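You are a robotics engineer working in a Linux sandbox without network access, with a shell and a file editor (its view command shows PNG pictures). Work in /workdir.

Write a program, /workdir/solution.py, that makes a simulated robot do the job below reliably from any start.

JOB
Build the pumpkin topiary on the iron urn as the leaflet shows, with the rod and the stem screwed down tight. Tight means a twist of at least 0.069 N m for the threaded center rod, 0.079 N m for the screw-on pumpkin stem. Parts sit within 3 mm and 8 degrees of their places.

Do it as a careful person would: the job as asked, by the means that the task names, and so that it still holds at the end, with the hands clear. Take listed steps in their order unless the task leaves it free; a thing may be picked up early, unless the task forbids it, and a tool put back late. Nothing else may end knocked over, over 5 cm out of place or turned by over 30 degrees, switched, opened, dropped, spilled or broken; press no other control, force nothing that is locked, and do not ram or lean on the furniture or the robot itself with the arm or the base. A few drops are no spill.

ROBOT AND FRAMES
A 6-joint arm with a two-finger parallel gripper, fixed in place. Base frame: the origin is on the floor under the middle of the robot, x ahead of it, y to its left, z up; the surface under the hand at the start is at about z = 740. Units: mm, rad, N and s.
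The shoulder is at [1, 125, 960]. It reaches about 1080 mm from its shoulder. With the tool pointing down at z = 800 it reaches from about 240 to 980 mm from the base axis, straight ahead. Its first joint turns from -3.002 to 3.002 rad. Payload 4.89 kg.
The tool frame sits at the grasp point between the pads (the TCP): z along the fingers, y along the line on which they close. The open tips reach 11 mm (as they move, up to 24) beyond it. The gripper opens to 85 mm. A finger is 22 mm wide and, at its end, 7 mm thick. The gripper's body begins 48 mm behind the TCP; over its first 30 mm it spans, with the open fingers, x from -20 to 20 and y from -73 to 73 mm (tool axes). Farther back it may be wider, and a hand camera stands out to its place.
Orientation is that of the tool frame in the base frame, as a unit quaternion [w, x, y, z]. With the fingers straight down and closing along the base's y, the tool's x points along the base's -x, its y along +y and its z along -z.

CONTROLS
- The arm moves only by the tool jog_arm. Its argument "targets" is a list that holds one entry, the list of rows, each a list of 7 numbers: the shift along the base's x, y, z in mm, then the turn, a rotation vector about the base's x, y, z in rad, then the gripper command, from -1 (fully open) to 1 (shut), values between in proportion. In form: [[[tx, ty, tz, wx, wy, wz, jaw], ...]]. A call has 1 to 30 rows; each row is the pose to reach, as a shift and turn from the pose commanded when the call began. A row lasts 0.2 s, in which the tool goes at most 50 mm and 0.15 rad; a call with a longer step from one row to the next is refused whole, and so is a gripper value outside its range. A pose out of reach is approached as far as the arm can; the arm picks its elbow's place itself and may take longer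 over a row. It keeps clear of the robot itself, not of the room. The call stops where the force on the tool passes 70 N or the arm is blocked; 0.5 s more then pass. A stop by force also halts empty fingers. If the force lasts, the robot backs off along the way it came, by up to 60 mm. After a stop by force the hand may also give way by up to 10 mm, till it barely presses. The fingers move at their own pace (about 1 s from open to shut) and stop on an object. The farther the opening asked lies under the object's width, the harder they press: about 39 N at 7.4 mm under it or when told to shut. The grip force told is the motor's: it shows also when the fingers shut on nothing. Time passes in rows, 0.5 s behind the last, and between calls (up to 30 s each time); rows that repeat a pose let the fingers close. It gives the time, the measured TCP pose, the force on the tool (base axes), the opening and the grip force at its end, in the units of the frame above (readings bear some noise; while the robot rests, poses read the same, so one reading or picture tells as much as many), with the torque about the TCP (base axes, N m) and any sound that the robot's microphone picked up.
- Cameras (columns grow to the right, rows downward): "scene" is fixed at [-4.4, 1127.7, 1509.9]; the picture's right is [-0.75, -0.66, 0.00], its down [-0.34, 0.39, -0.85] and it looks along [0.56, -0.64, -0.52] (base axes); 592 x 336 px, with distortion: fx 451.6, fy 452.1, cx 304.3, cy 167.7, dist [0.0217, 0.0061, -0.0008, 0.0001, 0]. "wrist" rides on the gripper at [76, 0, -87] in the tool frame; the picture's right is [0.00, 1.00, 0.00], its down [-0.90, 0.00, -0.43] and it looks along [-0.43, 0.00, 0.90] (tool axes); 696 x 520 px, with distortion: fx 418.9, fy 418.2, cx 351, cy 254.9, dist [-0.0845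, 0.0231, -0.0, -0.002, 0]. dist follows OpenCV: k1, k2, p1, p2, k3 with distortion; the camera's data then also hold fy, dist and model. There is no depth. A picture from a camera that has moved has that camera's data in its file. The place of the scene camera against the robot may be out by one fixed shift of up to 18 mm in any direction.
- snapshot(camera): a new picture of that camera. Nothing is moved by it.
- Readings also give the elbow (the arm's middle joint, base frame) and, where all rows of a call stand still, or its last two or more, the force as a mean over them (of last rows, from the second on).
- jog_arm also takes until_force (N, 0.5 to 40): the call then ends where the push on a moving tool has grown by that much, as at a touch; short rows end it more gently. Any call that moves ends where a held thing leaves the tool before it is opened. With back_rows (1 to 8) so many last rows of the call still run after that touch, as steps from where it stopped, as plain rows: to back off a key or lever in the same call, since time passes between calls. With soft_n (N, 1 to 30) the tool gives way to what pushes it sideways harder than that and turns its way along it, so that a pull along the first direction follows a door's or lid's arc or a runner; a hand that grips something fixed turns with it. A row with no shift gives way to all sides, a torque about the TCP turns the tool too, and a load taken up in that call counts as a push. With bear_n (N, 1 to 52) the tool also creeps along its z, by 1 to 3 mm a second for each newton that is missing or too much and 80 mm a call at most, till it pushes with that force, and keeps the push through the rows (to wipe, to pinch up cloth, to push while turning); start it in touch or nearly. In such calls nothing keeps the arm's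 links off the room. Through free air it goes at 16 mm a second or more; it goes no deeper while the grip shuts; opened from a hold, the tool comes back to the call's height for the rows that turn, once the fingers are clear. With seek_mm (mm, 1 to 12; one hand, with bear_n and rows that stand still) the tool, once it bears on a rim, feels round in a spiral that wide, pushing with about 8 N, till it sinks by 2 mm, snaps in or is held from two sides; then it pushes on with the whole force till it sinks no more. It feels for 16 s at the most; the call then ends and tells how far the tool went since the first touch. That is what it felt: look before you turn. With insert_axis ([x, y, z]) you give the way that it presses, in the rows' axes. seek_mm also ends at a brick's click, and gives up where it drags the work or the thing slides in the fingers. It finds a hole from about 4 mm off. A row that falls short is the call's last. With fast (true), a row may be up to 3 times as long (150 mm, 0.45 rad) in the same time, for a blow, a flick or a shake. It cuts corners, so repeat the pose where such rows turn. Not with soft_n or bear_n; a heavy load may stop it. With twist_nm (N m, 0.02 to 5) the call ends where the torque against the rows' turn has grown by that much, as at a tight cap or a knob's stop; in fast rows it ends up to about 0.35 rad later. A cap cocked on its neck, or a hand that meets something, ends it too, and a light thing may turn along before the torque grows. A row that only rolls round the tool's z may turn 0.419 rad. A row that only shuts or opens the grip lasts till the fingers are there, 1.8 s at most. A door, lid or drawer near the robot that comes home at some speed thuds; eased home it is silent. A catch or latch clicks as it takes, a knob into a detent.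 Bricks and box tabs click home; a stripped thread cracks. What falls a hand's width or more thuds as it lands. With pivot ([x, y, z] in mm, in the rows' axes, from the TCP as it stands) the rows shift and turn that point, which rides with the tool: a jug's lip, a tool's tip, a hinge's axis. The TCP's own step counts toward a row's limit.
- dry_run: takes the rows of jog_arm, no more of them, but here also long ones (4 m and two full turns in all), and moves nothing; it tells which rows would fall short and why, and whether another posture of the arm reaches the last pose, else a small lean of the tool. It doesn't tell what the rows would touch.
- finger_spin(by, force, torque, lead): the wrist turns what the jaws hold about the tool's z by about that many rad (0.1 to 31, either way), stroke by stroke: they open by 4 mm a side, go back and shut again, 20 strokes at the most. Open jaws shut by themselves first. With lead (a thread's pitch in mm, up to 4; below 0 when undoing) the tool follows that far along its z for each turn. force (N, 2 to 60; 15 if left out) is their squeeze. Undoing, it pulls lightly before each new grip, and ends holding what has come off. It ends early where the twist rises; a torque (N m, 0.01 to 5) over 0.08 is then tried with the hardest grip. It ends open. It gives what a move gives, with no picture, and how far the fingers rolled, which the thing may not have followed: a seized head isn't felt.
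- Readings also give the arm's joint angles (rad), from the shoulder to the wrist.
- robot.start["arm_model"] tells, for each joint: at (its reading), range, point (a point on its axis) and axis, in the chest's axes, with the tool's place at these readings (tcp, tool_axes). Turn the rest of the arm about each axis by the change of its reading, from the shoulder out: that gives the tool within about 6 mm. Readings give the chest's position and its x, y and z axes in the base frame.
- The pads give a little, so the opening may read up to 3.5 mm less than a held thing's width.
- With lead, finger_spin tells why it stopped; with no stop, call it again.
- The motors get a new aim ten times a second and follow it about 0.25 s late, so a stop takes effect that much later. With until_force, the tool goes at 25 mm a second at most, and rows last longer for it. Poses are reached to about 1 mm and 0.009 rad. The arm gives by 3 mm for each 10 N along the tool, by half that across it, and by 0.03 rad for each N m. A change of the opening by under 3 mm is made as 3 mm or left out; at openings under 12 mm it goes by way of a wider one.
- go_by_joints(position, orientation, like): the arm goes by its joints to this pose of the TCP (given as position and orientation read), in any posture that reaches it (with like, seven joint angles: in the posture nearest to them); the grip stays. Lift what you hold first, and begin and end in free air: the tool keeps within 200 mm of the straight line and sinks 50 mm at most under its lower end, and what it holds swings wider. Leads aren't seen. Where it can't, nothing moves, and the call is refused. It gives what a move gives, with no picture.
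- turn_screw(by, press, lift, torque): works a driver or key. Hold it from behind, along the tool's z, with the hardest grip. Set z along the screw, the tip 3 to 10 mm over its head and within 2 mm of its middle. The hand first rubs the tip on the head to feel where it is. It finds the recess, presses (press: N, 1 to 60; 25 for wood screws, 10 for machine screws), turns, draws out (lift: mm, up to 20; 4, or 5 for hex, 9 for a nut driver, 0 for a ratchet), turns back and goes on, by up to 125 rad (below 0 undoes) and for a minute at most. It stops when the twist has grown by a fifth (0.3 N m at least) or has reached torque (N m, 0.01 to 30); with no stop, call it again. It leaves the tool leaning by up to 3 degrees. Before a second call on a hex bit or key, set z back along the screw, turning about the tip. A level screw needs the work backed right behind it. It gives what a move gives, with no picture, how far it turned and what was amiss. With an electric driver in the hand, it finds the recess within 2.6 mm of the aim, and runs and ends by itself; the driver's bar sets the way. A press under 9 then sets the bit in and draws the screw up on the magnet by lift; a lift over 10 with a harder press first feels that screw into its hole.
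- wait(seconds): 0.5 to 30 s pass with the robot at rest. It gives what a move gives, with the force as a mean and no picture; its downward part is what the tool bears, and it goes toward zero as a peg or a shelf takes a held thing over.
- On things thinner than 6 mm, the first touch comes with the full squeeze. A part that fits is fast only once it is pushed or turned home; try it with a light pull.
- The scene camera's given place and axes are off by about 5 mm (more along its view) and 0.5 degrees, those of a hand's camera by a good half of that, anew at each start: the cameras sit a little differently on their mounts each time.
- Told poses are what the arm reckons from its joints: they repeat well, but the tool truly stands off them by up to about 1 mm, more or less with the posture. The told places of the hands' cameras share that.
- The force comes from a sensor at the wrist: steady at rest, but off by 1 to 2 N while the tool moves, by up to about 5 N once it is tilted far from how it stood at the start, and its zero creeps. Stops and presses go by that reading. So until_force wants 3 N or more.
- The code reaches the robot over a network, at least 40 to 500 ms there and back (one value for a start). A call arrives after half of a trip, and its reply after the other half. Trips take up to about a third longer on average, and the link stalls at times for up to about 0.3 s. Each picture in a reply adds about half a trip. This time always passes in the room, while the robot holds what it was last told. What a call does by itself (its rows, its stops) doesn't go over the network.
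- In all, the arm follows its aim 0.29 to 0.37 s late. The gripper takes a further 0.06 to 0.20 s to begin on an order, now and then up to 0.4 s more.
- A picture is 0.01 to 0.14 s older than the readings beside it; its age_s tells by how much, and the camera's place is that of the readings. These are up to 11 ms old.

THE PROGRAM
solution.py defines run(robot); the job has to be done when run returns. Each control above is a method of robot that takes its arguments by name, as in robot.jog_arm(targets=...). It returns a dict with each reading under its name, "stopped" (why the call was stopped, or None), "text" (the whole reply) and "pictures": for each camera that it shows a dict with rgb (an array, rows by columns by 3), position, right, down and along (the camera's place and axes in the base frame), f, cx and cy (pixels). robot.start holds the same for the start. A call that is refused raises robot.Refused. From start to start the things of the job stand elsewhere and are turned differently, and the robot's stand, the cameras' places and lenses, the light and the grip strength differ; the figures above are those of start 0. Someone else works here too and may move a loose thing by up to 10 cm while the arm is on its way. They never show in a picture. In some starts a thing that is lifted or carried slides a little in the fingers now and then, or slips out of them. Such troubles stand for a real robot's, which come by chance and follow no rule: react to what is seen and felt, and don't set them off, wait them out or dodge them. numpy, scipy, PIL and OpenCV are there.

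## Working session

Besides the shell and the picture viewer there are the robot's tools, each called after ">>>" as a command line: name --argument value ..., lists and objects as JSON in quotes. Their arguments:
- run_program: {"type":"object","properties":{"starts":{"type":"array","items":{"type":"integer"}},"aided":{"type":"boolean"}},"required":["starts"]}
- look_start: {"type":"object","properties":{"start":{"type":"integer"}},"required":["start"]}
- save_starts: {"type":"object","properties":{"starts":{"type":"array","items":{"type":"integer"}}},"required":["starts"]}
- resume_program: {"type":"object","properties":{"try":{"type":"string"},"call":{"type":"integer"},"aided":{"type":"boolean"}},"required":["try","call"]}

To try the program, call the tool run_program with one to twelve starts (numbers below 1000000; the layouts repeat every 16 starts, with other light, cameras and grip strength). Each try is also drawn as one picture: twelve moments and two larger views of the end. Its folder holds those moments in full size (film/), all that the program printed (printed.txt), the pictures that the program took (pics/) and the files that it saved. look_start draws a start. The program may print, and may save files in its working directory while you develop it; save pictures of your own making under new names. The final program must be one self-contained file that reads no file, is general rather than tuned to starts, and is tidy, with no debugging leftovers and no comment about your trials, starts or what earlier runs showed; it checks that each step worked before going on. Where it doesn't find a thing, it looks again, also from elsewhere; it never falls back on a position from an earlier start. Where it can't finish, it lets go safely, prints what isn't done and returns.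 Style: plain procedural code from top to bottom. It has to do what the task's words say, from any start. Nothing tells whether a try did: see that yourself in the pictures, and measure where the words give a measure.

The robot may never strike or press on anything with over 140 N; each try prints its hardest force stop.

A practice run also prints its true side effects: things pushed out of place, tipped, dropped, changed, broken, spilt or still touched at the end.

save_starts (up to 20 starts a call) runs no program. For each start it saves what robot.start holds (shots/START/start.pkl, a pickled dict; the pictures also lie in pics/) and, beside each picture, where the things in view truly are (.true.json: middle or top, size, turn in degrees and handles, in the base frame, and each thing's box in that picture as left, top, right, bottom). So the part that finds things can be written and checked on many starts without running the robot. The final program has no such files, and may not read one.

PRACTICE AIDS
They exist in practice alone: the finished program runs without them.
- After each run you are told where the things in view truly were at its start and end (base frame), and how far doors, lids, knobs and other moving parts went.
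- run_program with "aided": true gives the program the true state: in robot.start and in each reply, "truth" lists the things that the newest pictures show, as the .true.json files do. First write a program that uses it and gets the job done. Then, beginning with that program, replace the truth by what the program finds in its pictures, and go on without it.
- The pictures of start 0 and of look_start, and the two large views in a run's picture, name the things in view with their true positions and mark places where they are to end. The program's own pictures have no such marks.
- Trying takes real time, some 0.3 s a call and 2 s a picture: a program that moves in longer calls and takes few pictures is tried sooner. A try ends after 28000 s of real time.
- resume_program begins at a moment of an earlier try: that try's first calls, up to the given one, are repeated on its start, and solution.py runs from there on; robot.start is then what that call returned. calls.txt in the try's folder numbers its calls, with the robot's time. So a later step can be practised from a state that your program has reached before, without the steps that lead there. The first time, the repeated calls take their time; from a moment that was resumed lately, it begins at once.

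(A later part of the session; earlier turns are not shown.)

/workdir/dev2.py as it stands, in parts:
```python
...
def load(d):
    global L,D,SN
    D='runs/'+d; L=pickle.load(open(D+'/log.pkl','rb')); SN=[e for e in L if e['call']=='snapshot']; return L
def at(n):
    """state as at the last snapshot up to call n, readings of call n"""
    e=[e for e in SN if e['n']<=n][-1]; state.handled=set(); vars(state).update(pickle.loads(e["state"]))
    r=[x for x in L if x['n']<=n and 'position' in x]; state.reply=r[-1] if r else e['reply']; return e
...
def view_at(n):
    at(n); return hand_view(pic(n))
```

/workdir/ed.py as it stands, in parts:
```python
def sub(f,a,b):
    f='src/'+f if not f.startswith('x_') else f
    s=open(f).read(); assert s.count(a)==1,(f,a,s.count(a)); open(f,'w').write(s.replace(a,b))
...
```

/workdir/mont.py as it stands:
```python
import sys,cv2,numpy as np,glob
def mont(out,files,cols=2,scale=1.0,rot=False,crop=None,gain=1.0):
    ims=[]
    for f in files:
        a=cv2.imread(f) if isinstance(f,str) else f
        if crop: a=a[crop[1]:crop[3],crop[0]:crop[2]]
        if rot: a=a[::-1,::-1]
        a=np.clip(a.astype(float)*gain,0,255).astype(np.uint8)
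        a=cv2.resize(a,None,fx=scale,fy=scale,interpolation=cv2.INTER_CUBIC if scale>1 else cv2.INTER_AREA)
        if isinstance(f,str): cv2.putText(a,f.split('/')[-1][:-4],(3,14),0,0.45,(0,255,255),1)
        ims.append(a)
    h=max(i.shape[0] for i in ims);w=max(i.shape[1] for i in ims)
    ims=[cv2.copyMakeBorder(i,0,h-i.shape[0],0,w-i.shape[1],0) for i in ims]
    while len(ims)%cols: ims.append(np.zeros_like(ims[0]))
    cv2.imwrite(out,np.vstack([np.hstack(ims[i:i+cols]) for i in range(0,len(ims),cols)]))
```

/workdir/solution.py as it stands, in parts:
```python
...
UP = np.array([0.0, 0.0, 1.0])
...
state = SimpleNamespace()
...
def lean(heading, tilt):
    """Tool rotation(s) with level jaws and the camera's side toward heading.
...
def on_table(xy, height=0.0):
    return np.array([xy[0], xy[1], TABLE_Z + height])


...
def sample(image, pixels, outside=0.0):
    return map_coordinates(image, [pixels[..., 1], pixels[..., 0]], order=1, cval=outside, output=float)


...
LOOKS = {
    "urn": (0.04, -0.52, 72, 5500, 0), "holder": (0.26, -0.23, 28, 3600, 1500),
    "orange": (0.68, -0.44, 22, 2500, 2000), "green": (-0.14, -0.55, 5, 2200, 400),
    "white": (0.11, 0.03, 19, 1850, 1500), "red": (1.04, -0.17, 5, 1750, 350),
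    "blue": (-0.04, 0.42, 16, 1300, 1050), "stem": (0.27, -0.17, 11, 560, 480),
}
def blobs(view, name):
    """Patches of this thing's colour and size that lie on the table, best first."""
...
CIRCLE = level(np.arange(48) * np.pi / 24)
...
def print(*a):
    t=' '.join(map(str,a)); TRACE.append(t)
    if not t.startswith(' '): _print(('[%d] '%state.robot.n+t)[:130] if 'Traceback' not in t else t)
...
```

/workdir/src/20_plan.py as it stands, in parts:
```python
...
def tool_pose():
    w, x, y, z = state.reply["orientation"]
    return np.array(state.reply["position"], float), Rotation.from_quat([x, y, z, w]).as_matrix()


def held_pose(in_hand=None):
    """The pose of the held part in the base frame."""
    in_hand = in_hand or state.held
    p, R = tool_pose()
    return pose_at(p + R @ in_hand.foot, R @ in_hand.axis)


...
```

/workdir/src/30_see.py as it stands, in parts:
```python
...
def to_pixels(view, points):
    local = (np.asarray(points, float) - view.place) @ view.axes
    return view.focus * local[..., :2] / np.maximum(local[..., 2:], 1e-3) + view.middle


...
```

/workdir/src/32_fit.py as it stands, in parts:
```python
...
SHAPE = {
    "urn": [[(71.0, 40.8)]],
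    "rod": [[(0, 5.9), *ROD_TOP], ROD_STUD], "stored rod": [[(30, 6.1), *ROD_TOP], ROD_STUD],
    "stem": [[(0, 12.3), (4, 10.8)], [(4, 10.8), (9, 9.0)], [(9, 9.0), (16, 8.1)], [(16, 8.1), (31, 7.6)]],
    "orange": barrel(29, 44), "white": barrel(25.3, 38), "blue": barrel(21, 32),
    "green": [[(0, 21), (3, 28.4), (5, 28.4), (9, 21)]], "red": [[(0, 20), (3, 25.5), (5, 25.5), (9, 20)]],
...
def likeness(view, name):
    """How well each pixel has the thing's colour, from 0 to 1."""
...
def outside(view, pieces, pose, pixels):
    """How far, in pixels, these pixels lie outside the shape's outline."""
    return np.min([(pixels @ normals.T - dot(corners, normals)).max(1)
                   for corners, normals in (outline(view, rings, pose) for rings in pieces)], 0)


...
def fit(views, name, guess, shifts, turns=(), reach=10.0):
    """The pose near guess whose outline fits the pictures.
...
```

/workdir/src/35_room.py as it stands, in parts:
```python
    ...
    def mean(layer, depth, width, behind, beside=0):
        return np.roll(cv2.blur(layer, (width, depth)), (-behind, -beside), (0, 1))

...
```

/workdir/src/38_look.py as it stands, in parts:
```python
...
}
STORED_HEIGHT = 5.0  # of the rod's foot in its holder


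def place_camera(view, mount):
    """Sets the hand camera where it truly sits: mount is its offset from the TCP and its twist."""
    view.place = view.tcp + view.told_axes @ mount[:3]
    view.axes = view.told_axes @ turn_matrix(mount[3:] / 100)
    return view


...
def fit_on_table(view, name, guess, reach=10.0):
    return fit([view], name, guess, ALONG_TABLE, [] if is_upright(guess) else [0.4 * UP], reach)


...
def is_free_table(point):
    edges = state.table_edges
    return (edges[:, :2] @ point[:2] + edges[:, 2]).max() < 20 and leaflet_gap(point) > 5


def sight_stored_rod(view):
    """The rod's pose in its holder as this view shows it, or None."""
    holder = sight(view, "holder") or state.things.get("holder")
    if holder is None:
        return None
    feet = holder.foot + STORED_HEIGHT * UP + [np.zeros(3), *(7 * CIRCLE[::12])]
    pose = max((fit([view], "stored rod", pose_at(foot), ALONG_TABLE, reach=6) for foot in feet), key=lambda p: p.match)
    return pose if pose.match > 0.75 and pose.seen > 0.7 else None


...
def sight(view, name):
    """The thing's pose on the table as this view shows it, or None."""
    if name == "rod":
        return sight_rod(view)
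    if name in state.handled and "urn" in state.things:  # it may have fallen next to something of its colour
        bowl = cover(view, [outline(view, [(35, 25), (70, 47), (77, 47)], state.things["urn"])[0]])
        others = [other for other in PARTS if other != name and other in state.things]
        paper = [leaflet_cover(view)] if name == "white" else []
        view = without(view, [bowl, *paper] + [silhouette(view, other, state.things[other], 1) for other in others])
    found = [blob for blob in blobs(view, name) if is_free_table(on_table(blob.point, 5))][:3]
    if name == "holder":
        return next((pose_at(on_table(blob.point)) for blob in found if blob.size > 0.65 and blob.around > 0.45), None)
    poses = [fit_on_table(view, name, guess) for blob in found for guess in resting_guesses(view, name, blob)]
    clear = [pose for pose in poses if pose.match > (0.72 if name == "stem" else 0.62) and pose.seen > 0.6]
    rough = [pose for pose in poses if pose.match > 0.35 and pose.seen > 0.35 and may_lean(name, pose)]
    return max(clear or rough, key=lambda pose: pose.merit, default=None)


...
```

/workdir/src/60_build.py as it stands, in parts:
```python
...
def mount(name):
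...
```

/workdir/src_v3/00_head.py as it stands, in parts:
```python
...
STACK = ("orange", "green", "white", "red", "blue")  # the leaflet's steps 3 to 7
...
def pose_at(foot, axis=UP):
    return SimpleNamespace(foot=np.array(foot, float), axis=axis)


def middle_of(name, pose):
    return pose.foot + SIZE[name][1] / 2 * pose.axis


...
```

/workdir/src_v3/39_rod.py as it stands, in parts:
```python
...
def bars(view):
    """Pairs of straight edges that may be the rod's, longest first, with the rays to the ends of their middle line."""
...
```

```bash
cd /workdir && cp -r src src_v4 && cat ed.py && awk 'length>120 {print FILENAME": "FNR": "$0}' src/*.py
```

```text
def sub(f,a,b):
    f='src/'+f if not f.startswith('x_') else f
    s=open(f).read(); assert s.count(a)==1,(f,a,s.count(a)); open(f,'w').write(s.replace(a,b))
def repl(f,name,new):
    """replace top-level def name by new text"""
    import re
    f='src/'+f; s=open(f).read()
    m=re.search(r'^def %s\(.*?(?=^\S|\Z)'%name,s[:],re.S|re.M)
    i=s.index('def %s('%name) if s.startswith('def %s('%name) else s.index('\ndef %s('%name)+1
    m=re.search(r'\n\n\n(?=\S)',s[i:]); j=i+m.start() if m else len(s.rstrip('\n'))
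    open(f,'w').write(s[:i]+new.strip('\n')+s[j:] if new.strip() else s[:i]+s[j:].lstrip('\n'))
src/20_plan.py: 104:     places = np.array([p + rise * UP + pull * inward for rise in (0, 50, 120, 200, 280, 360) for pull in (0, 60, 160, 320)])
src/38_look.py: 27:     levers = [(x, y, z) for x in (-14, 14) for y, z in ((half + 4, tip - 40), (half + 32, tip - 40), (72, -62), (half + 4, -62))]
src/38_look.py: 167:     found = {name: [blob.point for blob in blobs(view, name) if is_free_table(on_table(blob.point, 5))] for name in LOOKS}
src/38_look.py: 237:         for turn, tilt, distance in ((60, 0, 180), (180, 0, 300), (180, 0, 180), (300, 0, 180), (300, 42, 200), (200, 30, 320)):
src/39_rod.py: 29:         beside, within = np.stack([sample(channel, pixels, np.nan) for channel in (view.light, view.red, view.blue)], -1)
src/39_rod.py: 76:     pairs = [pair for some, more in combinations([bars(view)[:12] for view in views], 2) for pair in product(some, more)]
src/50_handle.py: 240:     part_low, hand_low = ((balls[:, :3] @ lean(0, tilts)[:, 2].T - balls[:, 3:]).min(0) for balls in (part, hand[hand[:, 2] < -30]))
src/50_handle.py: 284:     best = np.argmax(np.minimum(gap, 15) - 0.3 * cost - 6 * np.abs(tilt) - 0.08 * np.abs(offset) + state.random.normal(0, 1, len(R)))
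src/60_build.py: 270:     state.start_room = np.vstack([200 * CIRCLE, *(middles[0] + np.multiply.outer(CIRCLE[::6], radii + 20).swapaxes(1, 2))])[:, :2]
```

```bash
cd /workdir && cat > e1.py <<'E'
from ed import *
sub('20_plan.py','''    places = np.array([p + rise * UP + pull * inward for rise in (0, 50, 120, 200, 280, 360) for pull in (0, 60, 160, 320)])
''','''    places = p + np.array(list(product((0, 50, 120, 200, 280, 360), (0, 60, 160, 320)))) @ [UP, inward]
''')
sub('38_look.py','''    levers = [(x, y, z) for x in (-14, 14) for y, z in ((half + 4, tip - 40), (half + 32, tip - 40), (72, -62), (half + 4, -62))]
''','''    levers = [(x, y, z) for x in (-14, 14)
              for y, z in ((half + 4, tip - 40), (half + 32, tip - 40), (72, -62), (half + 4, -62))]
''')
sub('38_look.py','''    found = {name: [blob.point for blob in blobs(view, name) if is_free_table(on_table(blob.point, 5))] for name in LOOKS}
    return {name: on_table(points[0]) for name, points in found.items() if points}
''','''    found = {name: blobs_on_table(view, name) for name in LOOKS}
    return {name: on_table(patches[0].point) for name, patches in found.items() if patches}
''')
sub('38_look.py','''    found = [blob for blob in blobs(view, name) if is_free_table(on_table(blob.point, 5))][:3]
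''','''    found = blobs_on_table(view, name)[:3]
''')
sub('38_look.py','''def sight_stored_rod(view):''','''def blobs_on_table(view, name):
    return [blob for blob in blobs(view, name) if is_free_table(on_table(blob.point, 5))]


def sight_stored_rod(view):''')
sub('38_look.py','''        for turn, tilt, distance in ((60, 0, 180), (180, 0, 300), (180, 0, 180), (300, 0, 180), (300, 42, 200), (200, 30, 320)):
''','''        for turn, tilt, distance in CALIBRATION_VIEWS:
''')
sub('38_look.py','''STORED_HEIGHT = 5.0  # of the rod's foot in its holder
''','''STORED_HEIGHT = 5.0  # of the rod's foot in its holder
# The hand's heading and tilt, in degrees, and the camera's distance from the moss.
CALIBRATION_VIEWS = ((60, 0, 180), (180, 0, 300), (180, 0, 180), (300, 0, 180), (300, 42, 200), (200, 30, 320))
''')
sub('39_rod.py','''        beside, within = np.stack([sample(channel, pixels, np.nan) for channel in (view.light, view.red, view.blue)], -1)
''','''        beside, within = np.stack([sample(layer, pixels, np.nan) for layer in (view.light, view.red, view.blue)], -1)
''')
sub('39_rod.py','''    pairs = [pair for some, more in combinations([bars(view)[:12] for view in views], 2) for pair in product(some, more)]
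''','''    longest = [bars(view)[:12] for view in views]
    pairs = [pair for some, more in combinations(longest, 2) for pair in product(some, more)]
''')
sub('50_handle.py','''    part_low, hand_low = ((balls[:, :3] @ lean(0, tilts)[:, 2].T - balls[:, 3:]).min(0) for balls in (part, hand[hand[:, 2] < -30]))
''','''    part_low, hand_low = ((balls[:, :3] @ lean(0, tilts)[:, 2].T - balls[:, 3:]).min(0)
                          for balls in (part, hand[hand[:, 2] < -30]))
''')
sub('50_handle.py','''    best = np.argmax(np.minimum(gap, 15) - 0.3 * cost - 6 * np.abs(tilt) - 0.08 * np.abs(offset) + state.random.normal(0, 1, len(R)))
''','''    score = np.minimum(gap, 15) - 0.3 * cost - 6 * np.abs(tilt) - 0.08 * np.abs(offset)
    best = np.argmax(score + state.random.normal(0, 1, len(R)))  # so that a second try differs from the first
''')
sub('60_build.py','''    state.start_room = np.vstack([200 * CIRCLE, *(middles[0] + np.multiply.outer(CIRCLE[::6], radii + 20).swapaxes(1, 2))])[:, :2]
''','''    round_arm = [middle + (radius + 20) * CIRCLE[::6] for middle, radius in zip(middles[0], radii)]
    state.start_room = np.vstack([200 * CIRCLE, *round_arm])[:, :2]  # where the robot stands there is no wall
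''')
E
PYTHONPATH=. python3 e1.py && ./mk.sh && awk 'length>120' src/*.py; python3 - <<'E'
import re,glob
s=''.join(open(f).read() for f in sorted(glob.glob('/workdir/src/*.py')))
for n in re.findall(r'^def (\w+)',s,re.M)+re.findall(r'^([A-Z_]+) =',s,re.M):
    if len(re.findall(r'\b%s\b'%n,s))<2: print('unused',n)
E
cat x_drop2.py >> solution.py && echo "COUNTS=dict.fromkeys(PARTS,2)|{'rod':0}" >> solution.py
```

```text
unused run
```

>>> run_program --starts '[82]' --aided true

```text
start 82: the program ran to its end; ended at 1231 s after 736 calls; force stops 0; side effects: topiary stem is still touched; topiary medium was dropped, not set down; topiary large was dropped, not set down; picture: runs/039_start82/film.png
truly, at the start (base frame, mm): cast iron urn middle [719.0, -323.0, 780.0], turned 177.0 degrees; large orange stacking pumpkin middle [922.0, -162.0, 762.0], turned 139.0 degrees; green leaf collar middle [494.0, -523.0, 744.0], turned 52.0 degrees; medium white stacking pumpkin middle [668.0, -624.0, 759.0], turned 42.0 degrees; red leaf collar middle [575.0, -260.0, 744.0], turned -127.0 degrees; small blue stacking pumpkin middle [658.0, -185.0, 756.0], turned -99.0 degrees; threaded center rod middle [673.0, -466.0, 815.0], turned -136.0 degrees; screw-on pumpkin stem middle [509.0, -400.0, 750.0], turned 0.0 degrees; rod holder middle [673.0, -466.0, 757.0], turned -136.0 degrees
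truly, at the end (base frame, mm): cast iron urn middle [719.0, -323.0, 780.0], turned 177.0 degrees; large orange stacking pumpkin middle [718.0, -323.0, 834.0], turned -144.0 degrees; green leaf collar middle [718.0, -323.0, 860.0], turned 134.0 degrees; medium white stacking pumpkin middle [719.0, -323.0, 884.0], turned -152.0 degrees; red leaf collar middle [719.0, -323.0, 907.0], turned 127.0 degrees; small blue stacking pumpkin middle [719.0, -324.0, 928.0], turned 126.0 degrees; threaded center rod middle [719.0, -323.0, 888.0], turned -178.0 degrees; screw-on pumpkin stem middle [478.0, -402.0, 811.0], turned -96.0 degrees; rod holder middle [673.0, -466.0, 757.0], turned -136.0 degrees
[55] setback: the hand camera's views don't agree
[103] setback: the hand camera's views don't agree
[151] setback: the hand camera's views don't agree
[199] setback: the hand camera's views don't agree
[247] setback: the hand camera's views don't agree
[736] END True
```

```bash
cd /workdir && cut -c1-220 runs/039_start82/trace.txt | head -60; echo ------; cut -c1-220 runs/038_start82/trace.txt | head -16; cat dev2.py
```

```text
  [10] t16 search (['urn', 'holder', 'rod', 'stem', 'orange', 'green', 'white', 'red', 'blue'], ([ 661.96, -373.7 ,  740.  ]))
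  [10] t16 survey {'urn': [725.0, -326.0, 740.0], 'holder': [676.0, -473.0, 740.0], 'rod': [676.0, -473.0, 745.0], 'orange': [935.0, -162.0, 740.0], 'red': [579.0, -262.0, 740.0], 'blue': [663.0, -185.0, 740.0], 'stem': 
  [55] calibrate raised Setback("the hand camera's views don't agree")
setback: the hand camera's views don't agree
  [103] calibrate raised Setback("the hand camera's views don't agree")
setback: the hand camera's views don't agree
  [151] calibrate raised Setback("the hand camera's views don't agree")
setback: the hand camera's views don't agree
  [199] calibrate raised Setback("the hand camera's views don't agree")
setback: the hand camera's views don't agree
  [247] calibrate raised Setback("the hand camera's views don't agree")
setback: the hand camera's views don't agree
  [280] t446 calibrate (([   1.44,  -31.63, -103.37,    0.33,    0.65,   -0.54]), ([ 719.31, -323.62,  740.  ]), 'err [ 0.31 -0.62  0.  ] tilt 0')
  [283] t450 sight_again ('rod', (([ 672.78, -467.31,  815.5 ]), ([0., 0., 1.]), (0.9465648854961832), 'err [-0.22 -1.31  0.5 ] tilt 0'))
  [283] t450 take ('rod', False, 'h155 t0', 34.0, None)
  [286] t453 sight_again ('rod', (([ 672.85, -467.15,  815.5 ]), ([0., 0., 1.]), (0.9562043795620438), 'err [-0.15 -1.15  0.5 ] tilt 0'))
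  [290] t461 take ('rod', True, 'h155 t0', 12.0, (([ -0.14,   0.  , 115.2 ]), ([ 0.,  0., -1.])))
  [292] t464 find_urn ((0.1), ([ 719.34, -323.58,  740.  ]), 'err [ 0.34 -0.58  0.  ] tilt 0')
  [292] t464 check_hold ((1.2), ([-0.15,  0.06, -1.22]), ([ 0.,  0., -1.]), 'err [-0.13 -0.44  1.72] tilt 0')
  [294] t465 check_hold ((0.6), ([ 0.27, -0.08, -1.56]), ([ 0.,  0., -1.]), 'err [-0.45 -0.67  2.06] tilt 0')
  [295] t468 carry_over ('rod', 'h160 t0')
      [297] t471 stopped in row 6: TOUCH [719.5, -323.7, 933.2] F [-1.0, 0.9, 1.0] T 0.0
      [298] t473 stopped in row 6: TOUCH [719.4, -323.8, 933.2] F [0.4, 0.5, 1.3] T 0.01
      [299] t474 stopped in row 5: TOUCH [719.6, -323.7, 933.3] F [0.7, -0.1, 0.4] T -0.01
     foot over seat [-0.23  0.4   7.46]
  [302] t480 mount ('rod', 0.9, '==========')
  [306] t489 sight_again ('orange', (([ 921.59, -162.92,  762.  ]), ([0., 0., 1.]), (0.94921875), 'err [-0.41 -0.92  0.  ] tilt 0'))
  [306] t489 take ('orange', False, 'h-65 t57', 80.5, None)
  [309] t491 sight_again ('orange', (([ 921.56, -162.71,  762.  ]), ([0., 0., 1.]), (0.9799196787148594), 'err [-0.44 -0.71  0.  ] tilt 0'))
  [313] t500 take ('orange', True, 'h-65 t57', 57.5, (([-18.76,   0.  ,  17.77]), ([ 0.84, -0.  , -0.54])))
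  DROP orange 4 [880.4, -185.5, 905.4] ([954.0, 4.0, 762.0], 0, 'from urn 403')
  [318] carry_over raised Setback('stopped on the way (dropped)')
 setback: stopped on the way (dropped)
     foot over seat [160.93 137.29  67.57]
  [323] t516 find_urn ((1.1), ([ 719.64, -324.04,  740.  ]), 'err [ 0.64 -1.04  0.  ] tilt 0')
  [331] t526 search (['orange'], ([ 756.6, -260.1,  740. ]))
  [334] t531 sight_again ('orange', (([954.46,   3.47, 762.  ]), ([0., 0., 1.]), (0.9860557768924303), 'err [ 0.46 -0.53  0.  ] tilt 0'))
  [338] t540 take ('orange', True, 'h35 t57', 57.5, (([-24.04,  -0.  ,  21.33]), ([ 0.84,  0.  , -0.54])))
  DROP orange 7 [913.0, -83.7, 914.4] None
  [342] carry_over raised Setback('stopped on the way (dropped)')
 setback: stopped on the way (dropped)
     foot over seat [195.21 241.66  70.34]
  [347] t555 find_urn ((0.7), ([ 719.97, -324.  ,  740.  ]), 'err [ 0.97 -1.    0.  ] tilt 0')
  [350] t558 search (['orange'], ([ 929.02, -135.66,  740.  ]))
  [355] t571 sight_again ('orange', (([ 930.5 , -123.64,  762.  ]), ([0., 0., 1.]), (0.9820717131474104), ''))
  [359] t579 take ('orange', True, 'h-65 t57', 57.5, (([-19.29,  -0.  ,  18.43]), ([ 0.84,  0.  , -0.54])))
  [361] t583 find_urn ((0.4), ([ 720.03, -324.18,  740.  ]), 'err [ 1.03 -1.18  0.  ] tilt 0')
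  [361] t583 check_hold ((3.3), ([ 2.32,  0.23, -2.4 ]), ([ 0.84,  0.  , -0.54]), 'err [-0.15 -0.11  3.03] tilt 153')
  [363] t585 check_hold ((1.3), ([ 2.42,  0.24, -1.06]), ([ 0.83,  0.  , -0.56]), 'err [-0.59 -0.2   1.9 ] tilt 180')
  [365] t588 check_hold ((0.1), ([ 2.42,  0.2 , -1.  ]), ([ 0.83,  0.  , -0.56]), 'err [-0.97 -0.48  2.45] tilt 179')
  [366] t589 carry_over ('orange', 'h-80 t56')
      [368] t595 stopped in row 13: TOUCH [718.6, -318.5, 906.9] F [-1.0, -0.2, -1.3] T 0.08
      [369] t597 stopped in row 3: TOUCH [718.6, -318.6, 902.2] F [-1.9, 0.1, -1.3] T 0.14
      [370] t598 stopped in row 4: TOUCH [718.6, -318.5, 896.5] F [-1.1, -0.2, 0.5] T 0.07
      [371] t599 stopped in row 3: TOUCH [718.6, -318.6, 894.4] F [-1.7, 0.4, -1.0] T 0.07
      [372] t600 stopped in row 3: TOUCH [718.6, -318.8, 891.5] F [-1.6, 0.5, -1.1] T 0.04
      [373] t601 stopped in row 3: TOUCH [718.6, -318.8, 890.3] F [-2.4, 0.1, -1.0] T 0.19
      [376] t607 stopped in row 3: TOUCH [718.6, -318.4, 844.3] F [-1.4, 0.1, -0.2] T 0.13
     foot over seat [-0.97  0.92  8.54]
  [379] t611 find_urn ((0.7), ([ 719.81, -323.92,  740.  ]), 'err [ 0.81 -0.92  0.  ] tilt 0')
------
  [10] t18 search (['urn', 'holder', 'rod', 'stem', 'orange', 'green', 'white', 'red', 'blue'], ([ 661.96, -373.7 ,  740.  ]))
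  [10] t18 survey {'urn': [725.0, -326.0, 740.0], 'holder': [676.0, -473.0, 740.0], 'rod': [676.0, -473.0, 745.0], 'orange': [934.0, -163.0, 740.0], 'red': [579.0, -262.0, 740.0], 'blue': [664.0, -185.0, 740.0], 'stem': 
  [13] t26 search (['urn'], ([ 725.07, -325.94,  740.  ]))
  [13] t26 find_urn (inf, ([ 718.94, -257.21,  740.  ]), 'err [-2.06  3.79  0.  ] tilt 0')
  [42] calibrate raised Setback("the hand camera's views don't agree")
setback: the hand camera's views don't agree
  [90] t146 calibrate (([   1.21,  -31.04, -103.47,    0.65,    0.8 ,   -1.05]), ([ 721.86, -254.95,  740.  ]), 'err [-0.14 -0.95  0.  ] tilt 0')
  [93] t151 sight_again ('rod', (([ 673.27, -467.46,  815.5 ]), ([0., 0., 1.]), (0.8962962962962963), 'err [ 0.27 -1.46  0.5 ] tilt 0'))
  [97] t159 take ('rod', True, 'h165 t0', 11.5, (([ -0.24,   0.  , 114.7 ]), ([ 0., -0., -1.])))
  [99] t162 find_urn ((0.8), ([ 721.78, -255.34,  740.  ]), 'err [-0.22 -1.34  0.  ] tilt 0')
  [99] t162 check_hold ((1.8), ([ 0.6 ,  0.15, -1.64]), ([-0., -0., -1.]), 'err [ 0.1  -0.15  1.75] tilt 0')
  [101] t163 check_hold ((0.4), ([ 1.01,  0.23, -1.76]), ([-0., -0., -1.]), 'err [-0.57 -0.8   1.97] tilt 0')
  [102] t166 carry_over ('rod', 'h180 t-0')
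      [104] t169 stopped in row 6: TOUCH [722.2, -255.2, 932.8] F [0.7, 0.8, 0.5] T 0.01
      [105] t171 stopped in row 6: TOUCH [722.4, -255.2, 932.8] F [0.5, 0.2, 1.3] T 0.01
      [106] t172 stopped in row 5: TOUCH [722.7, -255.4, 932.9] F [0.2, 0.8, 0.2] T -0.01
import sys,pickle,glob,time,json
exec(''.join(open(f).read() for f in sorted(glob.glob('src/*.py'))))
from mont import mont
from PIL import Image
np.set_printoptions(precision=2,suppress=True,linewidth=200)
NS=SimpleNamespace
src=open('dev.py').read(); exec(src[src.index('KEY='):src.index('state.table_edges=')]); exec(src[src.rindex('def draw'):])
def load(d):
    global L,D,SN
    D='runs/'+d; L=pickle.load(open(D+'/log.pkl','rb')); SN=[e for e in L if e['call']=='snapshot']; return L
def at(n):
    """state as at the last snapshot up to call n, readings of call n"""
    e=[e for e in SN if e['n']<=n][-1]; state.handled=set(); vars(state).update(pickle.loads(e["state"]))
    r=[x for x in L if x['n']<=n and 'position' in x]; state.reply=r[-1] if r else e['reply']; return e
def pic(n):
    e=L[n-1]; (c,p),=e['pic'].items(); f=sorted(glob.glob(D+'/pics/*.png'))
    f=[x for x in f if not x.split('/')[-1].startswith('000')]
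    return dict(p,rgb=np.array(Image.open(f[SN.index(e)-len(SN)]).convert('RGB')))
def view_at(n):
    at(n); return hand_view(pic(n))
```

```bash
cd /workdir && cat > t_cal.py <<'E'
exec(open('dev2.py').read())
from multiprocessing import Pool
def groups():
    es=[e for e in SN if 'calibrate' in e['stack'] and e['stack'][-2]=='calibrate']
    return es
def misses(values, views):
    moss = pose_at(values[6:])
    return [outside(place_camera(view, values[:6]), SHAPE["urn"], moss, view.edges) for view in views]
def job(d):
    load(d[5:]); es=groups()[:6] if '038_start82' not in d else groups()[1:7]
    views=[]
    for e in es:
        v=view_at(e['n']); u=fit_on_table(v,'urn',state.things['urn']); v.edges=u.edges; v.m=u.match; views.append(v)
    start = np.concatenate([state.mount, state.things["urn"].foot])
    likely = np.array([4, 4, 4, 0.7, 0.7, 0.7, 10, 10, 0.3])
    x = least_squares(lambda x: np.concatenate([*misses(x, views), 3 * (x - start) / likely]),start, loss="soft_l1", f_scale=0.7).x
    M=misses(x,views)
    return d[5:]+' f%.0f d%s | med|.| %s | signed %s'%(views[0].focus,(x-start)[:6].round(1),' '.join('%.2f'%np.median(np.abs(m)) for m in M),' '.join('%.2f'%np.median(m) for m in M))
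if __name__=='__main__':
    with Pool(2) as P: print('\n'.join(P.map(job,sorted(sum([glob.glob(a) for a in sys.argv[1:]],[])))))
E
python3 t_cal.py 'runs/038_*' 'runs/039_*'
```

```text
038_start48 f419 d[-0.5 -0.7  3.8 -0.2 -0.1  0.1] | med|.| 0.28 0.37 0.33 0.34 0.16 0.52 | signed 0.13 0.37 -0.17 -0.29 0.11 0.52
038_start62 f419 d[-1.1  2.2  2.6  0.1  0.6  0.6] | med|.| 0.23 0.30 0.24 0.24 0.15 0.36 | signed 0.16 0.19 -0.13 -0.14 0.03 0.34
038_start63 f419 d[ 4.3  0.6  4.  -0.3  0.5 -0. ] | med|.| 0.17 0.38 0.27 0.24 0.28 0.40 | signed 0.04 0.37 -0.18 -0.20 0.28 0.40
038_start82 f419 d[ 2.2 -0.2  7.4  0.5  0.7 -0.8] | med|.| 0.28 0.89 0.19 0.29 0.78 1.05 | signed -0.27 0.89 -0.18 -0.27 0.78 1.05
038_start83 f419 d[-2.3  3.7  6.8 -0.5  0.6  0.2] | med|.| 0.30 0.31 0.29 0.42 0.17 0.53 | signed 0.05 0.21 0.09 -0.18 -0.10 0.53
038_start84 f419 d[-0.6  1.4  2.5 -0.4  0.2  0. ] | med|.| 0.31 0.23 0.32 0.26 0.26 0.42 | signed 0.11 0.20 -0.26 -0.04 0.07 0.41
038_start85 f419 d[-2.1 -2.3  4.  -0.1  0.3 -0.6] | med|.| 0.26 0.32 0.20 0.39 0.30 0.41 | signed 0.19 0.32 -0.12 -0.32 0.13 0.41
038_start86 f419 d[-0.1 -0.2 -3.4  0.1  0.1  0.2] | med|.| 0.21 0.29 0.22 0.25 0.25 0.45 | signed 0.12 0.26 -0.10 -0.21 0.01 0.45
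038_start87 f419 d[ 2.6 -0.1  6.6 -0.  -0.4  1. ] | med|.| 0.25 0.48 0.22 0.29 0.21 0.63 | signed 0.08 0.48 -0.08 -0.14 0.00 0.63
038_start88 f419 d[-0.1  1.8  0.6  0.1  0.1  0.1] | med|.| 0.30 0.29 0.36 0.20 0.26 0.52 | signed 0.24 0.21 -0.35 -0.14 0.16 0.52
038_start89 f419 d[ 1.1  1.9  0.5 -0.  -0.6  0.1] | med|.| 0.22 0.27 0.23 0.27 0.35 0.31 | signed 0.08 0.21 0.05 0.04 -0.27 0.30
038_start92 f419 d[-2.5  2.3  3.9 -0.1  0.9  0.2] | med|.| 0.22 0.38 0.25 0.26 0.19 0.56 | signed 0.17 0.37 -0.12 -0.24 0.01 0.56
039_start82 f419 d[ 2.7 -0.5  7.5  0.3  0.5 -0.1] | med|.| 0.36 1.08 0.28 0.23 0.80 1.02 | signed -0.29 1.08 -0.28 -0.21 0.80 1.02
```

```bash
cd /workdir && cat > t_cal2.py <<'E'
exec(open('dev2.py').read())
from multiprocessing import Pool
K={'urn':'cast','rod':'threaded','orange':'orange','green':'green','white':'white','red':'red leaf','blue':'blue','stem':'stem'}
def tru(e,name):
    for t in e.get('truth') or []:
        if K[name] in t['name']: return t
def solve(views,start,sb,sr):
    def misses(x):
        moss = pose_at(x[6:9])
        return [outside(place_camera(v, x[:6]), [[(71.0,40.8+x[10])]], moss, v.edges)-x[9] for v in views]
    s=np.r_[start,0,0]; likely=np.array([4,4,4,.7,.7,.7,10,10,.3,sb,sr])
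    x=least_squares(lambda x: np.concatenate([*misses(x),3*(x-s)/likely]),s,loss='soft_l1',f_scale=0.7).x
    return x,max(np.median(np.abs(m)) for m in misses(x))
def job(d):
    load(d[5:]); es=[e for e in SN if e['stack'][-2]=='calibrate']
    es=es[1:7] if '038_start82' in d else es[:6]
    views=[]
    for e in es:
        v=view_at(e['n']); v.edges=fit_on_table(v,'urn',state.things['urn']).edges; views.append(v)
    start=np.concatenate([state.mount,state.things['urn'].foot])
    C=[solve(views,start,*a) for a in ((1e-3,1e-3),(2,1e-3),(2,1.0))]
    err=[[[],[]] for c in C]
    for e in SN:
        s=e['stack']
        if s[-2] not in('sight_again','carry_over'): continue
        v=view_at(e['n'])
        for k,(x,_) in enumerate(C):
            place_camera(v,x[:6])
            if s[-2]=='carry_over':
                n=state.held.name; t=tru(e,n); p,R=tool_pose()
                if not t: continue
                pose=fit([v],n,held_pose(state.held.taken),np.diag([3.0,0.7,3.0])@R.T,np.diag([.015,.04,.015])@R.T,5)
                err[k][1].append(middle_of(n,pose)-t['centre'])
            else:
                for n in STACK:
                    t=tru(e,n)
                    if t and n not in state.handled and np.linalg.norm(v.tcp-t['centre'])<110:
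                        err[k][0].append(middle_of(n,fit_on_table(v,n,pose_at(on_table(t['centre']))))[:2]-t['centre'][:2])
    out=d[5:]
    for (x,r),(a,b) in zip(C,err):
        a,b=np.array(a),np.array(b)
        out+=' | dz%5.1f b%5.2f r%5.2f res%.2f tab%.1f hxy%.1f hz%5.1f'%(x[2]-start[2],x[9],x[10],r,np.sqrt((a**2).sum(1).mean()),np.sqrt((b[:,:2]**2).sum(1).mean()),b[:,2].mean())
    return out
with Pool(2) as P: print('\n'.join(P.map(job,sorted(sum([glob.glob(a) for a in sys.argv[1:]],[])))))
E
python3 t_cal2.py 'runs/038_*' 'runs/039_*'
```

```text
038_start48 | dz  3.8 b 0.00 r 0.00 res0.52 tab0.8 hxy0.5 hz -1.3 | dz  2.4 b 0.72 r 0.00 res0.32 tab0.6 hxy0.9 hz -0.4 | dz -0.2 b-0.02 r 0.90 res0.31 tab0.7 hxy2.1 hz  1.1
038_start62 | dz  2.6 b 0.00 r 0.00 res0.36 tab0.8 hxy0.8 hz -0.7 | dz  1.6 b 0.53 r 0.00 res0.33 tab0.6 hxy0.6 hz -0.0 | dz  0.2 b 0.13 r 0.47 res0.33 tab0.5 hxy0.4 hz  0.9
038_start63 | dz  4.0 b 0.00 r 0.00 res0.40 tab0.9 hxy1.0 hz -0.5 | dz  2.7 b 0.68 r 0.00 res0.26 tab0.7 hxy0.8 hz  0.3 | dz -0.2 b-0.17 r 1.01 res0.25 tab0.8 hxy0.6 hz  2.2
038_start82 | dz  7.4 b 0.00 r 0.00 res1.05 tab0.7 hxy1.2 hz  2.0 | dz  4.3 b 1.66 r 0.00 res0.72 tab0.9 hxy2.2 hz  3.9 | dz -3.8 b-0.69 r 2.83 res0.51 tab2.7 hxy5.4 hz  8.8
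038_start83 | dz  6.8 b 0.00 r 0.00 res0.53 tab0.6 hxy2.2 hz  0.5 | dz  5.8 b 0.52 r-0.00 res0.39 tab0.7 hxy2.5 hz  1.1 | dz  5.8 b 0.54 r-0.02 res0.39 tab0.7 hxy2.5 hz  1.1
038_start84 | dz  2.5 b 0.00 r 0.00 res0.42 tab0.9 hxy4.1 hz  0.9 | dz  1.6 b 0.46 r 0.00 res0.31 tab0.8 hxy4.4 hz  1.3 | dz -0.5 b-0.15 r 0.73 res0.31 tab0.8 hxy4.3 hz  1.1
038_start85 | dz  4.0 b 0.00 r 0.00 res0.41 tab0.8 hxy1.0 hz -0.1 | dz  2.8 b 0.60 r 0.00 res0.36 tab0.7 hxy1.0 hz  0.7 | dz  0.9 b 0.06 r 0.66 res0.35 tab0.7 hxy1.4 hz  1.9
038_start86 | dz -3.4 b 0.00 r 0.00 res0.45 tab0.5 hxy1.1 hz -1.2 | dz -4.6 b 0.61 r 0.00 res0.27 tab0.5 hxy1.0 hz -0.4 | dz -4.8 b 0.57 r 0.04 res0.27 tab0.5 hxy0.9 hz -0.4
038_start87 | dz  6.6 b 0.00 r 0.00 res0.63 tab0.8 hxy1.0 hz -1.1 | dz  5.1 b 0.80 r 0.00 res0.26 tab0.7 hxy1.0 hz -0.1 | dz  3.8 b 0.43 r 0.44 res0.27 tab0.8 hxy1.1 hz  0.7
038_start88 | dz  0.6 b 0.00 r 0.00 res0.52 tab0.6 hxy0.8 hz -1.1 | dz -0.7 b 0.63 r 0.00 res0.37 tab0.6 hxy1.1 hz -0.3 | dz -3.5 b-0.14 r 0.94 res0.36 tab0.9 hxy2.0 hz  1.4
038_start89 | dz  0.5 b 0.00 r 0.00 res0.35 tab1.9 hxy1.4 hz  0.4 | dz -0.1 b 0.33 r-0.00 res0.37 tab1.8 hxy1.4 hz  0.8 | dz  0.5 b 0.50 r-0.20 res0.37 tab1.9 hxy1.4 hz  0.5
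038_start92 | dz  3.9 b 0.00 r 0.00 res0.56 tab0.6 hxy0.9 hz -1.6 | dz  2.5 b 0.71 r 0.00 res0.25 tab0.5 hxy0.7 hz -0.6 | dz  0.1 b 0.05 r 0.80 res0.26 tab0.7 hxy0.7 hz  0.8
039_start82 | dz  7.5 b 0.00 r 0.00 res1.08 tab0.8 hxy0.8 hz  1.9 | dz  4.2 b 1.73 r 0.00 res0.74 tab1.1 hxy1.3 hz  4.2 | dz -4.6 b-0.87 r 3.10 res0.54 tab3.1 hxy3.5 hz  9.7
```

```bash
cd /workdir && cat > t_cal3.py <<'E'
exec(open('dev2.py').read())
rows=[]
for d in sys.argv[1:]:
    load(d); es=[e for e in SN if e['stack'][-2]=='calibrate'][:6]
    ims=[];lk=[]
    for e in es:
        v=view_at(e['n']); u=fit_on_table(v,'urn',state.things['urn'])
        c=to_pixels(v,u.foot+71*UP); r=int(62*v.focus/np.linalg.norm(u.foot+71*UP-v.place)); S=260; k=S/(2*r)
        M=np.array([[k,0,S/2-k*c[0]],[0,k,S/2-k*c[1]]])
        im=cv2.warpAffine(np.clip(v.rgb*1.3,0,255).astype(np.uint8),M,(S,S))
        l=cv2.warpAffine((likeness(v,'urn')*255).astype(np.uint8),M,(S,S)); l=np.dstack([l]*3).copy()
        for p in u.edges[::2]@M[:,:2].T+M[:,2]: cv2.circle(l,tuple(p.round().astype(int).tolist()),1,(255,0,0),-1)
        ims.append(im); lk.append(l)
    rows+=[np.hstack(ims),np.hstack(lk)]; print(d,state.tint)
Image.fromarray(np.vstack(rows)).save('cal_edges.png')
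E
python3 t_cal3.py 039_start82 038_start87
```

```text
039_start82 (np.float64(-0.015000000000000017), np.float64(-0.16499999999999998))
038_start87 (np.float64(-0.015000000000000017), np.float64(-0.195))
```

View /workdir/cal_edges.png

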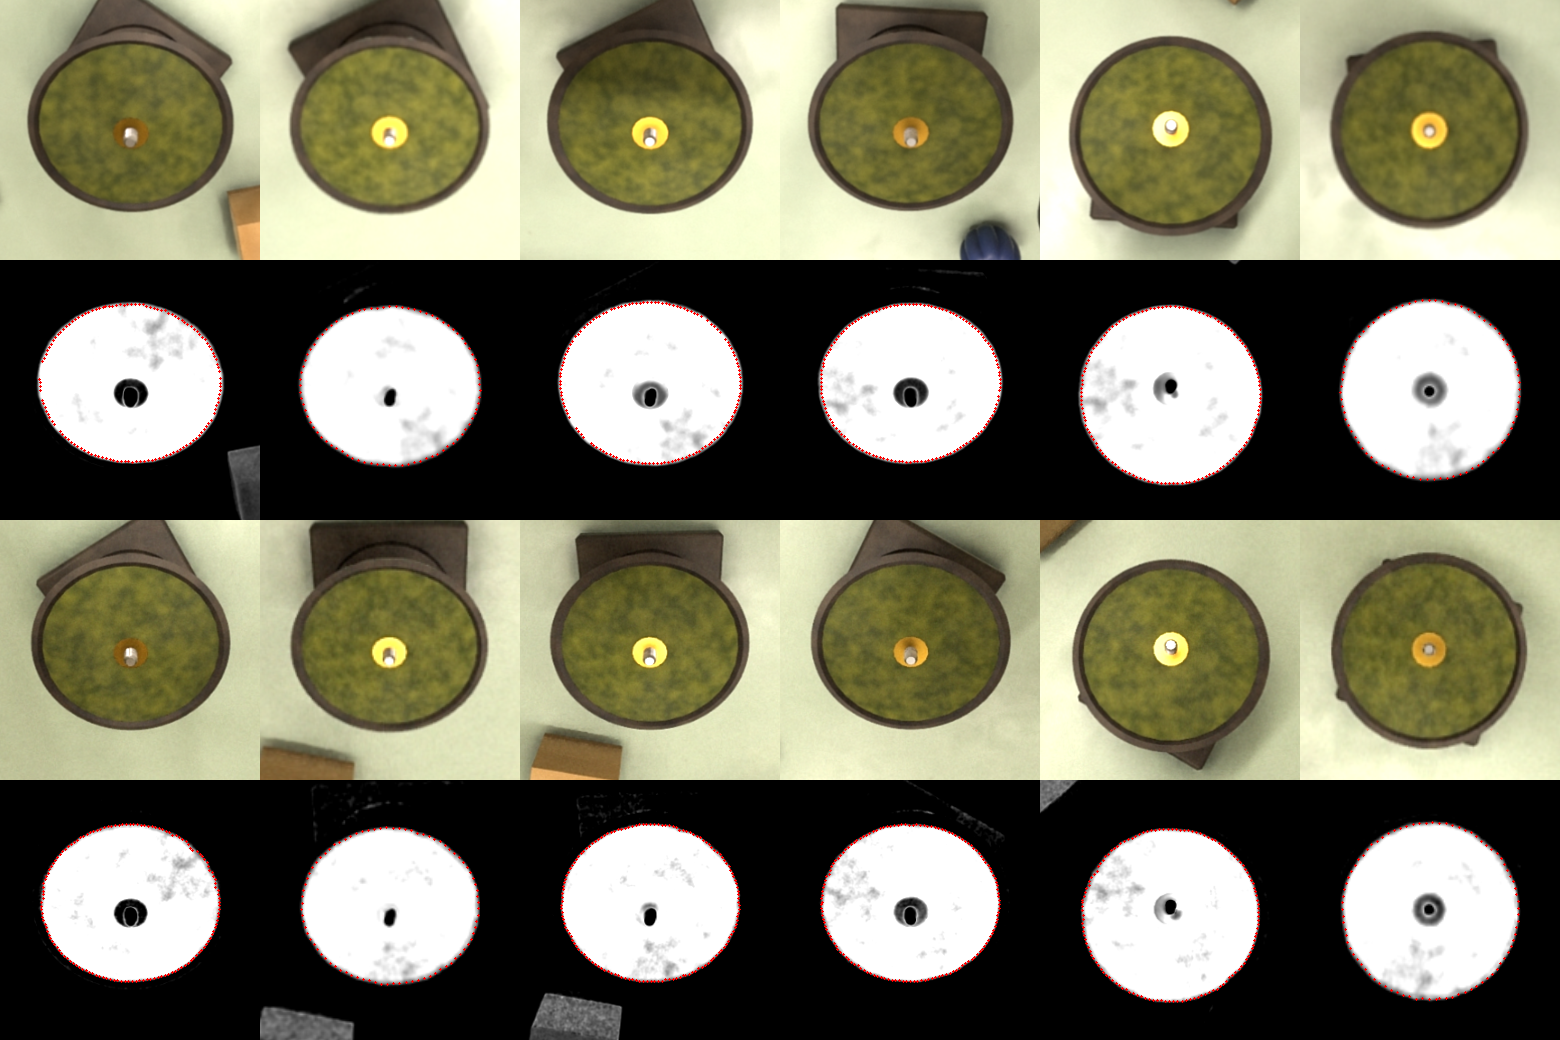

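```bash
cd /workdir && cat > t_cal4.py <<'E'
exec(open('dev2.py').read())
rs=np.arange(38,44.1,0.5); print(' '*22,' '.join('%5.1f'%r for r in rs))
for d in sys.argv[1:]:
    load(d); es=[e for e in SN if e['stack'][-2]=='calibrate'][-6:]
    nxt=[e for e in SN if e['n']>es[-1]['n']][0]; at(nxt['n']); m=state.mount.copy()
    for e in (es[2],es[5]):
        v=place_camera(view_at(e['n']),m); u=fit_on_table(v,'urn',state.things['urn'])
        px=to_pixels(v,u.foot+71*UP+rs[:,None,None]*CIRCLE)
        for n,l in (('blue',v.blue),('red',v.red),('light',v.light)): print('%-12s %3d %-5s'%(d,e['n'],n),' '.join('%5.2f'%x for x in np.median(sample(l,px),1)))
E
python3 t_cal4.py 039_start82 038_start87 038_start89
```

```text
                        38.0  38.5  39.0  39.5  40.0  40.5  41.0  41.5  42.0  42.5  43.0  43.5  44.0
039_start82  273 blue  -0.51 -0.50 -0.50 -0.51 -0.49 -0.44 -0.37 -0.25 -0.13 -0.06 -0.02 -0.00  0.00
039_start82  273 red    0.04  0.04  0.04  0.04  0.04  0.05  0.07  0.10  0.14  0.16  0.17  0.16  0.16
039_start82  273 light -0.68 -0.69 -0.70 -0.71 -0.70 -0.74 -0.88 -1.12 -1.26 -1.30 -1.19 -1.09 -1.06
039_start82  280 blue  -0.51 -0.50 -0.48 -0.45 -0.42 -0.38 -0.33 -0.26 -0.17 -0.10 -0.04 -0.01 -0.00
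039_start82  280 red    0.04  0.04  0.04  0.04  0.05  0.06  0.08  0.10  0.12  0.14  0.15  0.15  0.14
039_start82  280 light -0.71 -0.71 -0.71 -0.74 -0.78 -0.84 -0.95 -1.06 -1.14 -1.16 -1.10 -1.05 -1.01
038_start87   14 blue  -0.51 -0.50 -0.48 -0.43 -0.34 -0.22 -0.10 -0.03  0.01  0.02  0.02  0.01 -0.01
038_start87   14 red    0.03  0.04  0.04  0.05  0.07  0.11  0.15  0.16  0.16  0.16  0.16  0.16  0.15
038_start87   14 light -0.68 -0.68 -0.69 -0.75 -0.92 -1.14 -1.27 -1.27 -1.18 -1.08 -1.05 -1.02 -1.00
038_start87   21 blue  -0.50 -0.49 -0.46 -0.42 -0.38 -0.33 -0.25 -0.15 -0.08 -0.03 -0.00  0.00 -0.01
038_start87   21 red    0.03  0.03  0.04  0.05  0.06  0.08  0.11  0.13  0.15  0.15  0.15  0.15  0.14
038_start87   21 light -0.71 -0.72 -0.74 -0.80 -0.86 -0.97 -1.07 -1.17 -1.14 -1.06 -1.03 -1.01 -0.97
038_start89   18 blue  -0.49 -0.49 -0.48 -0.46 -0.42 -0.34 -0.24 -0.11 -0.02  0.02  0.04  0.04  0.04
038_start89   18 red    0.04  0.04  0.04  0.04  0.05  0.07  0.10  0.14  0.16  0.17  0.17  0.17  0.17
038_start89   18 light -0.75 -0.76 -0.77 -0.80 -0.84 -0.96 -1.18 -1.31 -1.34 -1.25 -1.15 -1.11 -1.08
038_start89   25 blue  -0.48 -0.46 -0.44 -0.40 -0.37 -0.32 -0.26 -0.18 -0.11 -0.03  0.00  0.03  0.03
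038_start89   25 red    0.04  0.04  0.04  0.05  0.06  0.07  0.09  0.11  0.14  0.15  0.16  0.16  0.15
038_start89   25 light -0.71 -0.72 -0.73 -0.77 -0.82 -0.91 -1.02 -1.13 -1.20 -1.18 -1.11 -1.06 -1.01
```

```bash
cd /workdir && cat > t_cal5.py <<'E'
exec(open('t_cal2.py').read().split('def job')[0])
def job(d):
    load(d[5:]); es=[e for e in SN if e['stack'][-2]=='calibrate']
    es=es[1:7] if '038_start82' in d else es[:6]
    C=[]
    for off,sb in ((0,1e-3),(0,2),(-12,2),(14,2)):
        views=[];ms=[]
        for e in es:
            v=view_at(e['n']); m=state.mount+[0,0,off,0,0,0]; place_camera(v,m)
            u=fit([v],'urn',state.things['urn'],15*np.eye(3)); v.edges=u.edges; ms.append(u.match); views.append(v)
        C.append((*solve(views,np.concatenate([m,state.things['urn'].foot]),sb,1e-3),min(ms)))
    z0=state.mount[2]
    err=[[[],[]] for c in C[:2]]
    for e in SN:
        s=e['stack']
        if s[-2] not in('sight_again','carry_over'): continue
        v=view_at(e['n'])
        for k,(x,*_) in enumerate(C[:2]):
            place_camera(v,x[:6])
            if s[-2]=='carry_over':
                n=state.held.name; t=tru(e,n); p,R=tool_pose()
                if not t or t['tilt']>10: continue
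                pose=fit([v],n,held_pose(state.held.taken),np.diag([3.0,0.7,3.0])@R.T,np.diag([.015,.04,.015])@R.T,5)
                if pose.match>0.7: err[k][1].append(middle_of(n,pose)-t['centre'])
            else:
                for n in STACK:
                    t=tru(e,n)
                    if t and n not in state.handled and np.linalg.norm(v.tcp-t['centre'])<110:
                        err[k][0].append(middle_of(n,fit_on_table(v,n,pose_at(on_table(t['centre']))))[:2]-t['centre'][:2])
    out=d[5:]
    for (x,r,m),(a,b) in zip(C,err):
        a,b=np.array(a),np.array(b)
        out+=' | dz%5.1f b%5.2f res%.2f m%.2f tab%.1f hxy%.1f hz%5.1f'%(x[2]-z0,x[9],r,m,np.sqrt((a**2).sum(1).mean()),np.sqrt((b[:,:2]**2).sum(1).mean()),b[:,2].mean())
    for x,r,m in C[2:]: out+=' | %5.1f %.2f %.2f'%(x[2]-z0,r,m)
    return out
with Pool(2) as P: print('\n'.join(P.map(job,sorted(sum([glob.glob(a) for a in sys.argv[1:]],[])))))
E
python3 t_cal5.py 'runs/038_*' 'runs/039_*'
```

```text
038_start48 | dz  3.9 b 0.00 res0.53 m1.00 tab0.8 hxy0.5 hz -1.3 | dz  2.4 b 0.73 res0.34 m1.00 tab0.6 hxy0.9 hz -0.4 |   2.4 0.34 1.00 |   2.4 0.34 1.00
038_start62 | dz  2.7 b 0.00 res0.34 m1.00 tab0.8 hxy0.8 hz -0.7 | dz  1.6 b 0.53 res0.32 m1.00 tab0.6 hxy0.6 hz -0.0 |   1.6 0.32 1.00 |   1.7 0.31 1.00
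038_start63 | dz  4.0 b 0.00 res0.41 m1.00 tab0.9 hxy1.0 hz -0.5 | dz  2.7 b 0.68 res0.26 m1.00 tab0.7 hxy0.8 hz  0.3 |   2.7 0.26 1.00 |   2.7 0.26 1.00
038_start82 | dz 10.3 b 0.00 res0.52 m1.00 tab1.1 hxy1.0 hz  0.0 | dz  9.0 b 0.74 res0.35 m1.00 tab0.8 hxy0.9 hz  1.0 |   9.0 0.35 1.00 |   9.0 0.36 1.00
038_start83 | dz  7.0 b 0.00 res0.49 m1.00 tab0.6 hxy2.1 hz  0.4 | dz  6.0 b 0.54 res0.37 m1.00 tab0.7 hxy2.4 hz  1.0 |   6.0 0.38 1.00 |   6.0 0.37 1.00
038_start84 | dz  2.6 b 0.00 res0.44 m1.00 tab0.9 hxy4.2 hz  0.9 | dz  1.6 b 0.47 res0.32 m1.00 tab0.8 hxy4.5 hz  1.4 |   1.6 0.32 1.00 |   1.7 0.32 1.00
038_start85 | dz  4.0 b 0.00 res0.41 m1.00 tab0.8 hxy1.0 hz -0.1 | dz  2.8 b 0.60 res0.36 m1.00 tab0.7 hxy1.0 hz  0.6 |   2.8 0.36 1.00 |   2.9 0.36 1.00
038_start86 | dz -3.4 b 0.00 res0.47 m1.00 tab0.5 hxy1.1 hz -1.2 | dz -4.7 b 0.61 res0.26 m1.00 tab0.5 hxy0.9 hz -0.4 |  -4.7 0.26 1.00 |  -4.7 0.26 1.00
038_start87 | dz  6.7 b 0.00 res0.60 m1.00 tab0.8 hxy1.0 hz -1.1 | dz  5.2 b 0.77 res0.25 m1.00 tab0.7 hxy1.0 hz -0.1 |   5.2 0.25 1.00 |   5.3 0.26 1.00
038_start88 | dz  0.6 b 0.00 res0.50 m1.00 tab0.6 hxy0.8 hz -1.1 | dz -0.7 b 0.63 res0.38 m1.00 tab0.6 hxy1.1 hz -0.3 |  -0.8 0.38 1.00 |  -0.7 0.38 1.00
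038_start89 | dz  0.5 b 0.00 res0.36 m1.00 tab1.9 hxy1.4 hz  0.4 | dz -0.1 b 0.34 res0.36 m1.00 tab1.8 hxy1.4 hz  0.8 |  -0.2 0.37 1.00 |  -0.1 0.36 1.00
038_start92 | dz  3.9 b 0.00 res0.56 m1.00 tab0.6 hxy0.9 hz -1.6 | dz  2.5 b 0.70 res0.27 m1.00 tab0.5 hxy0.7 hz -0.6 |   2.5 0.26 1.00 |   2.5 0.26 1.00
039_start82 | dz 10.5 b 0.00 res0.56 m1.00 tab1.1 hxy0.8 hz -0.5 | dz  9.0 b 0.80 res0.31 m1.00 tab0.8 hxy0.7 hz  0.7 |   9.0 0.31 1.00 |   9.0 0.31 1.00
```

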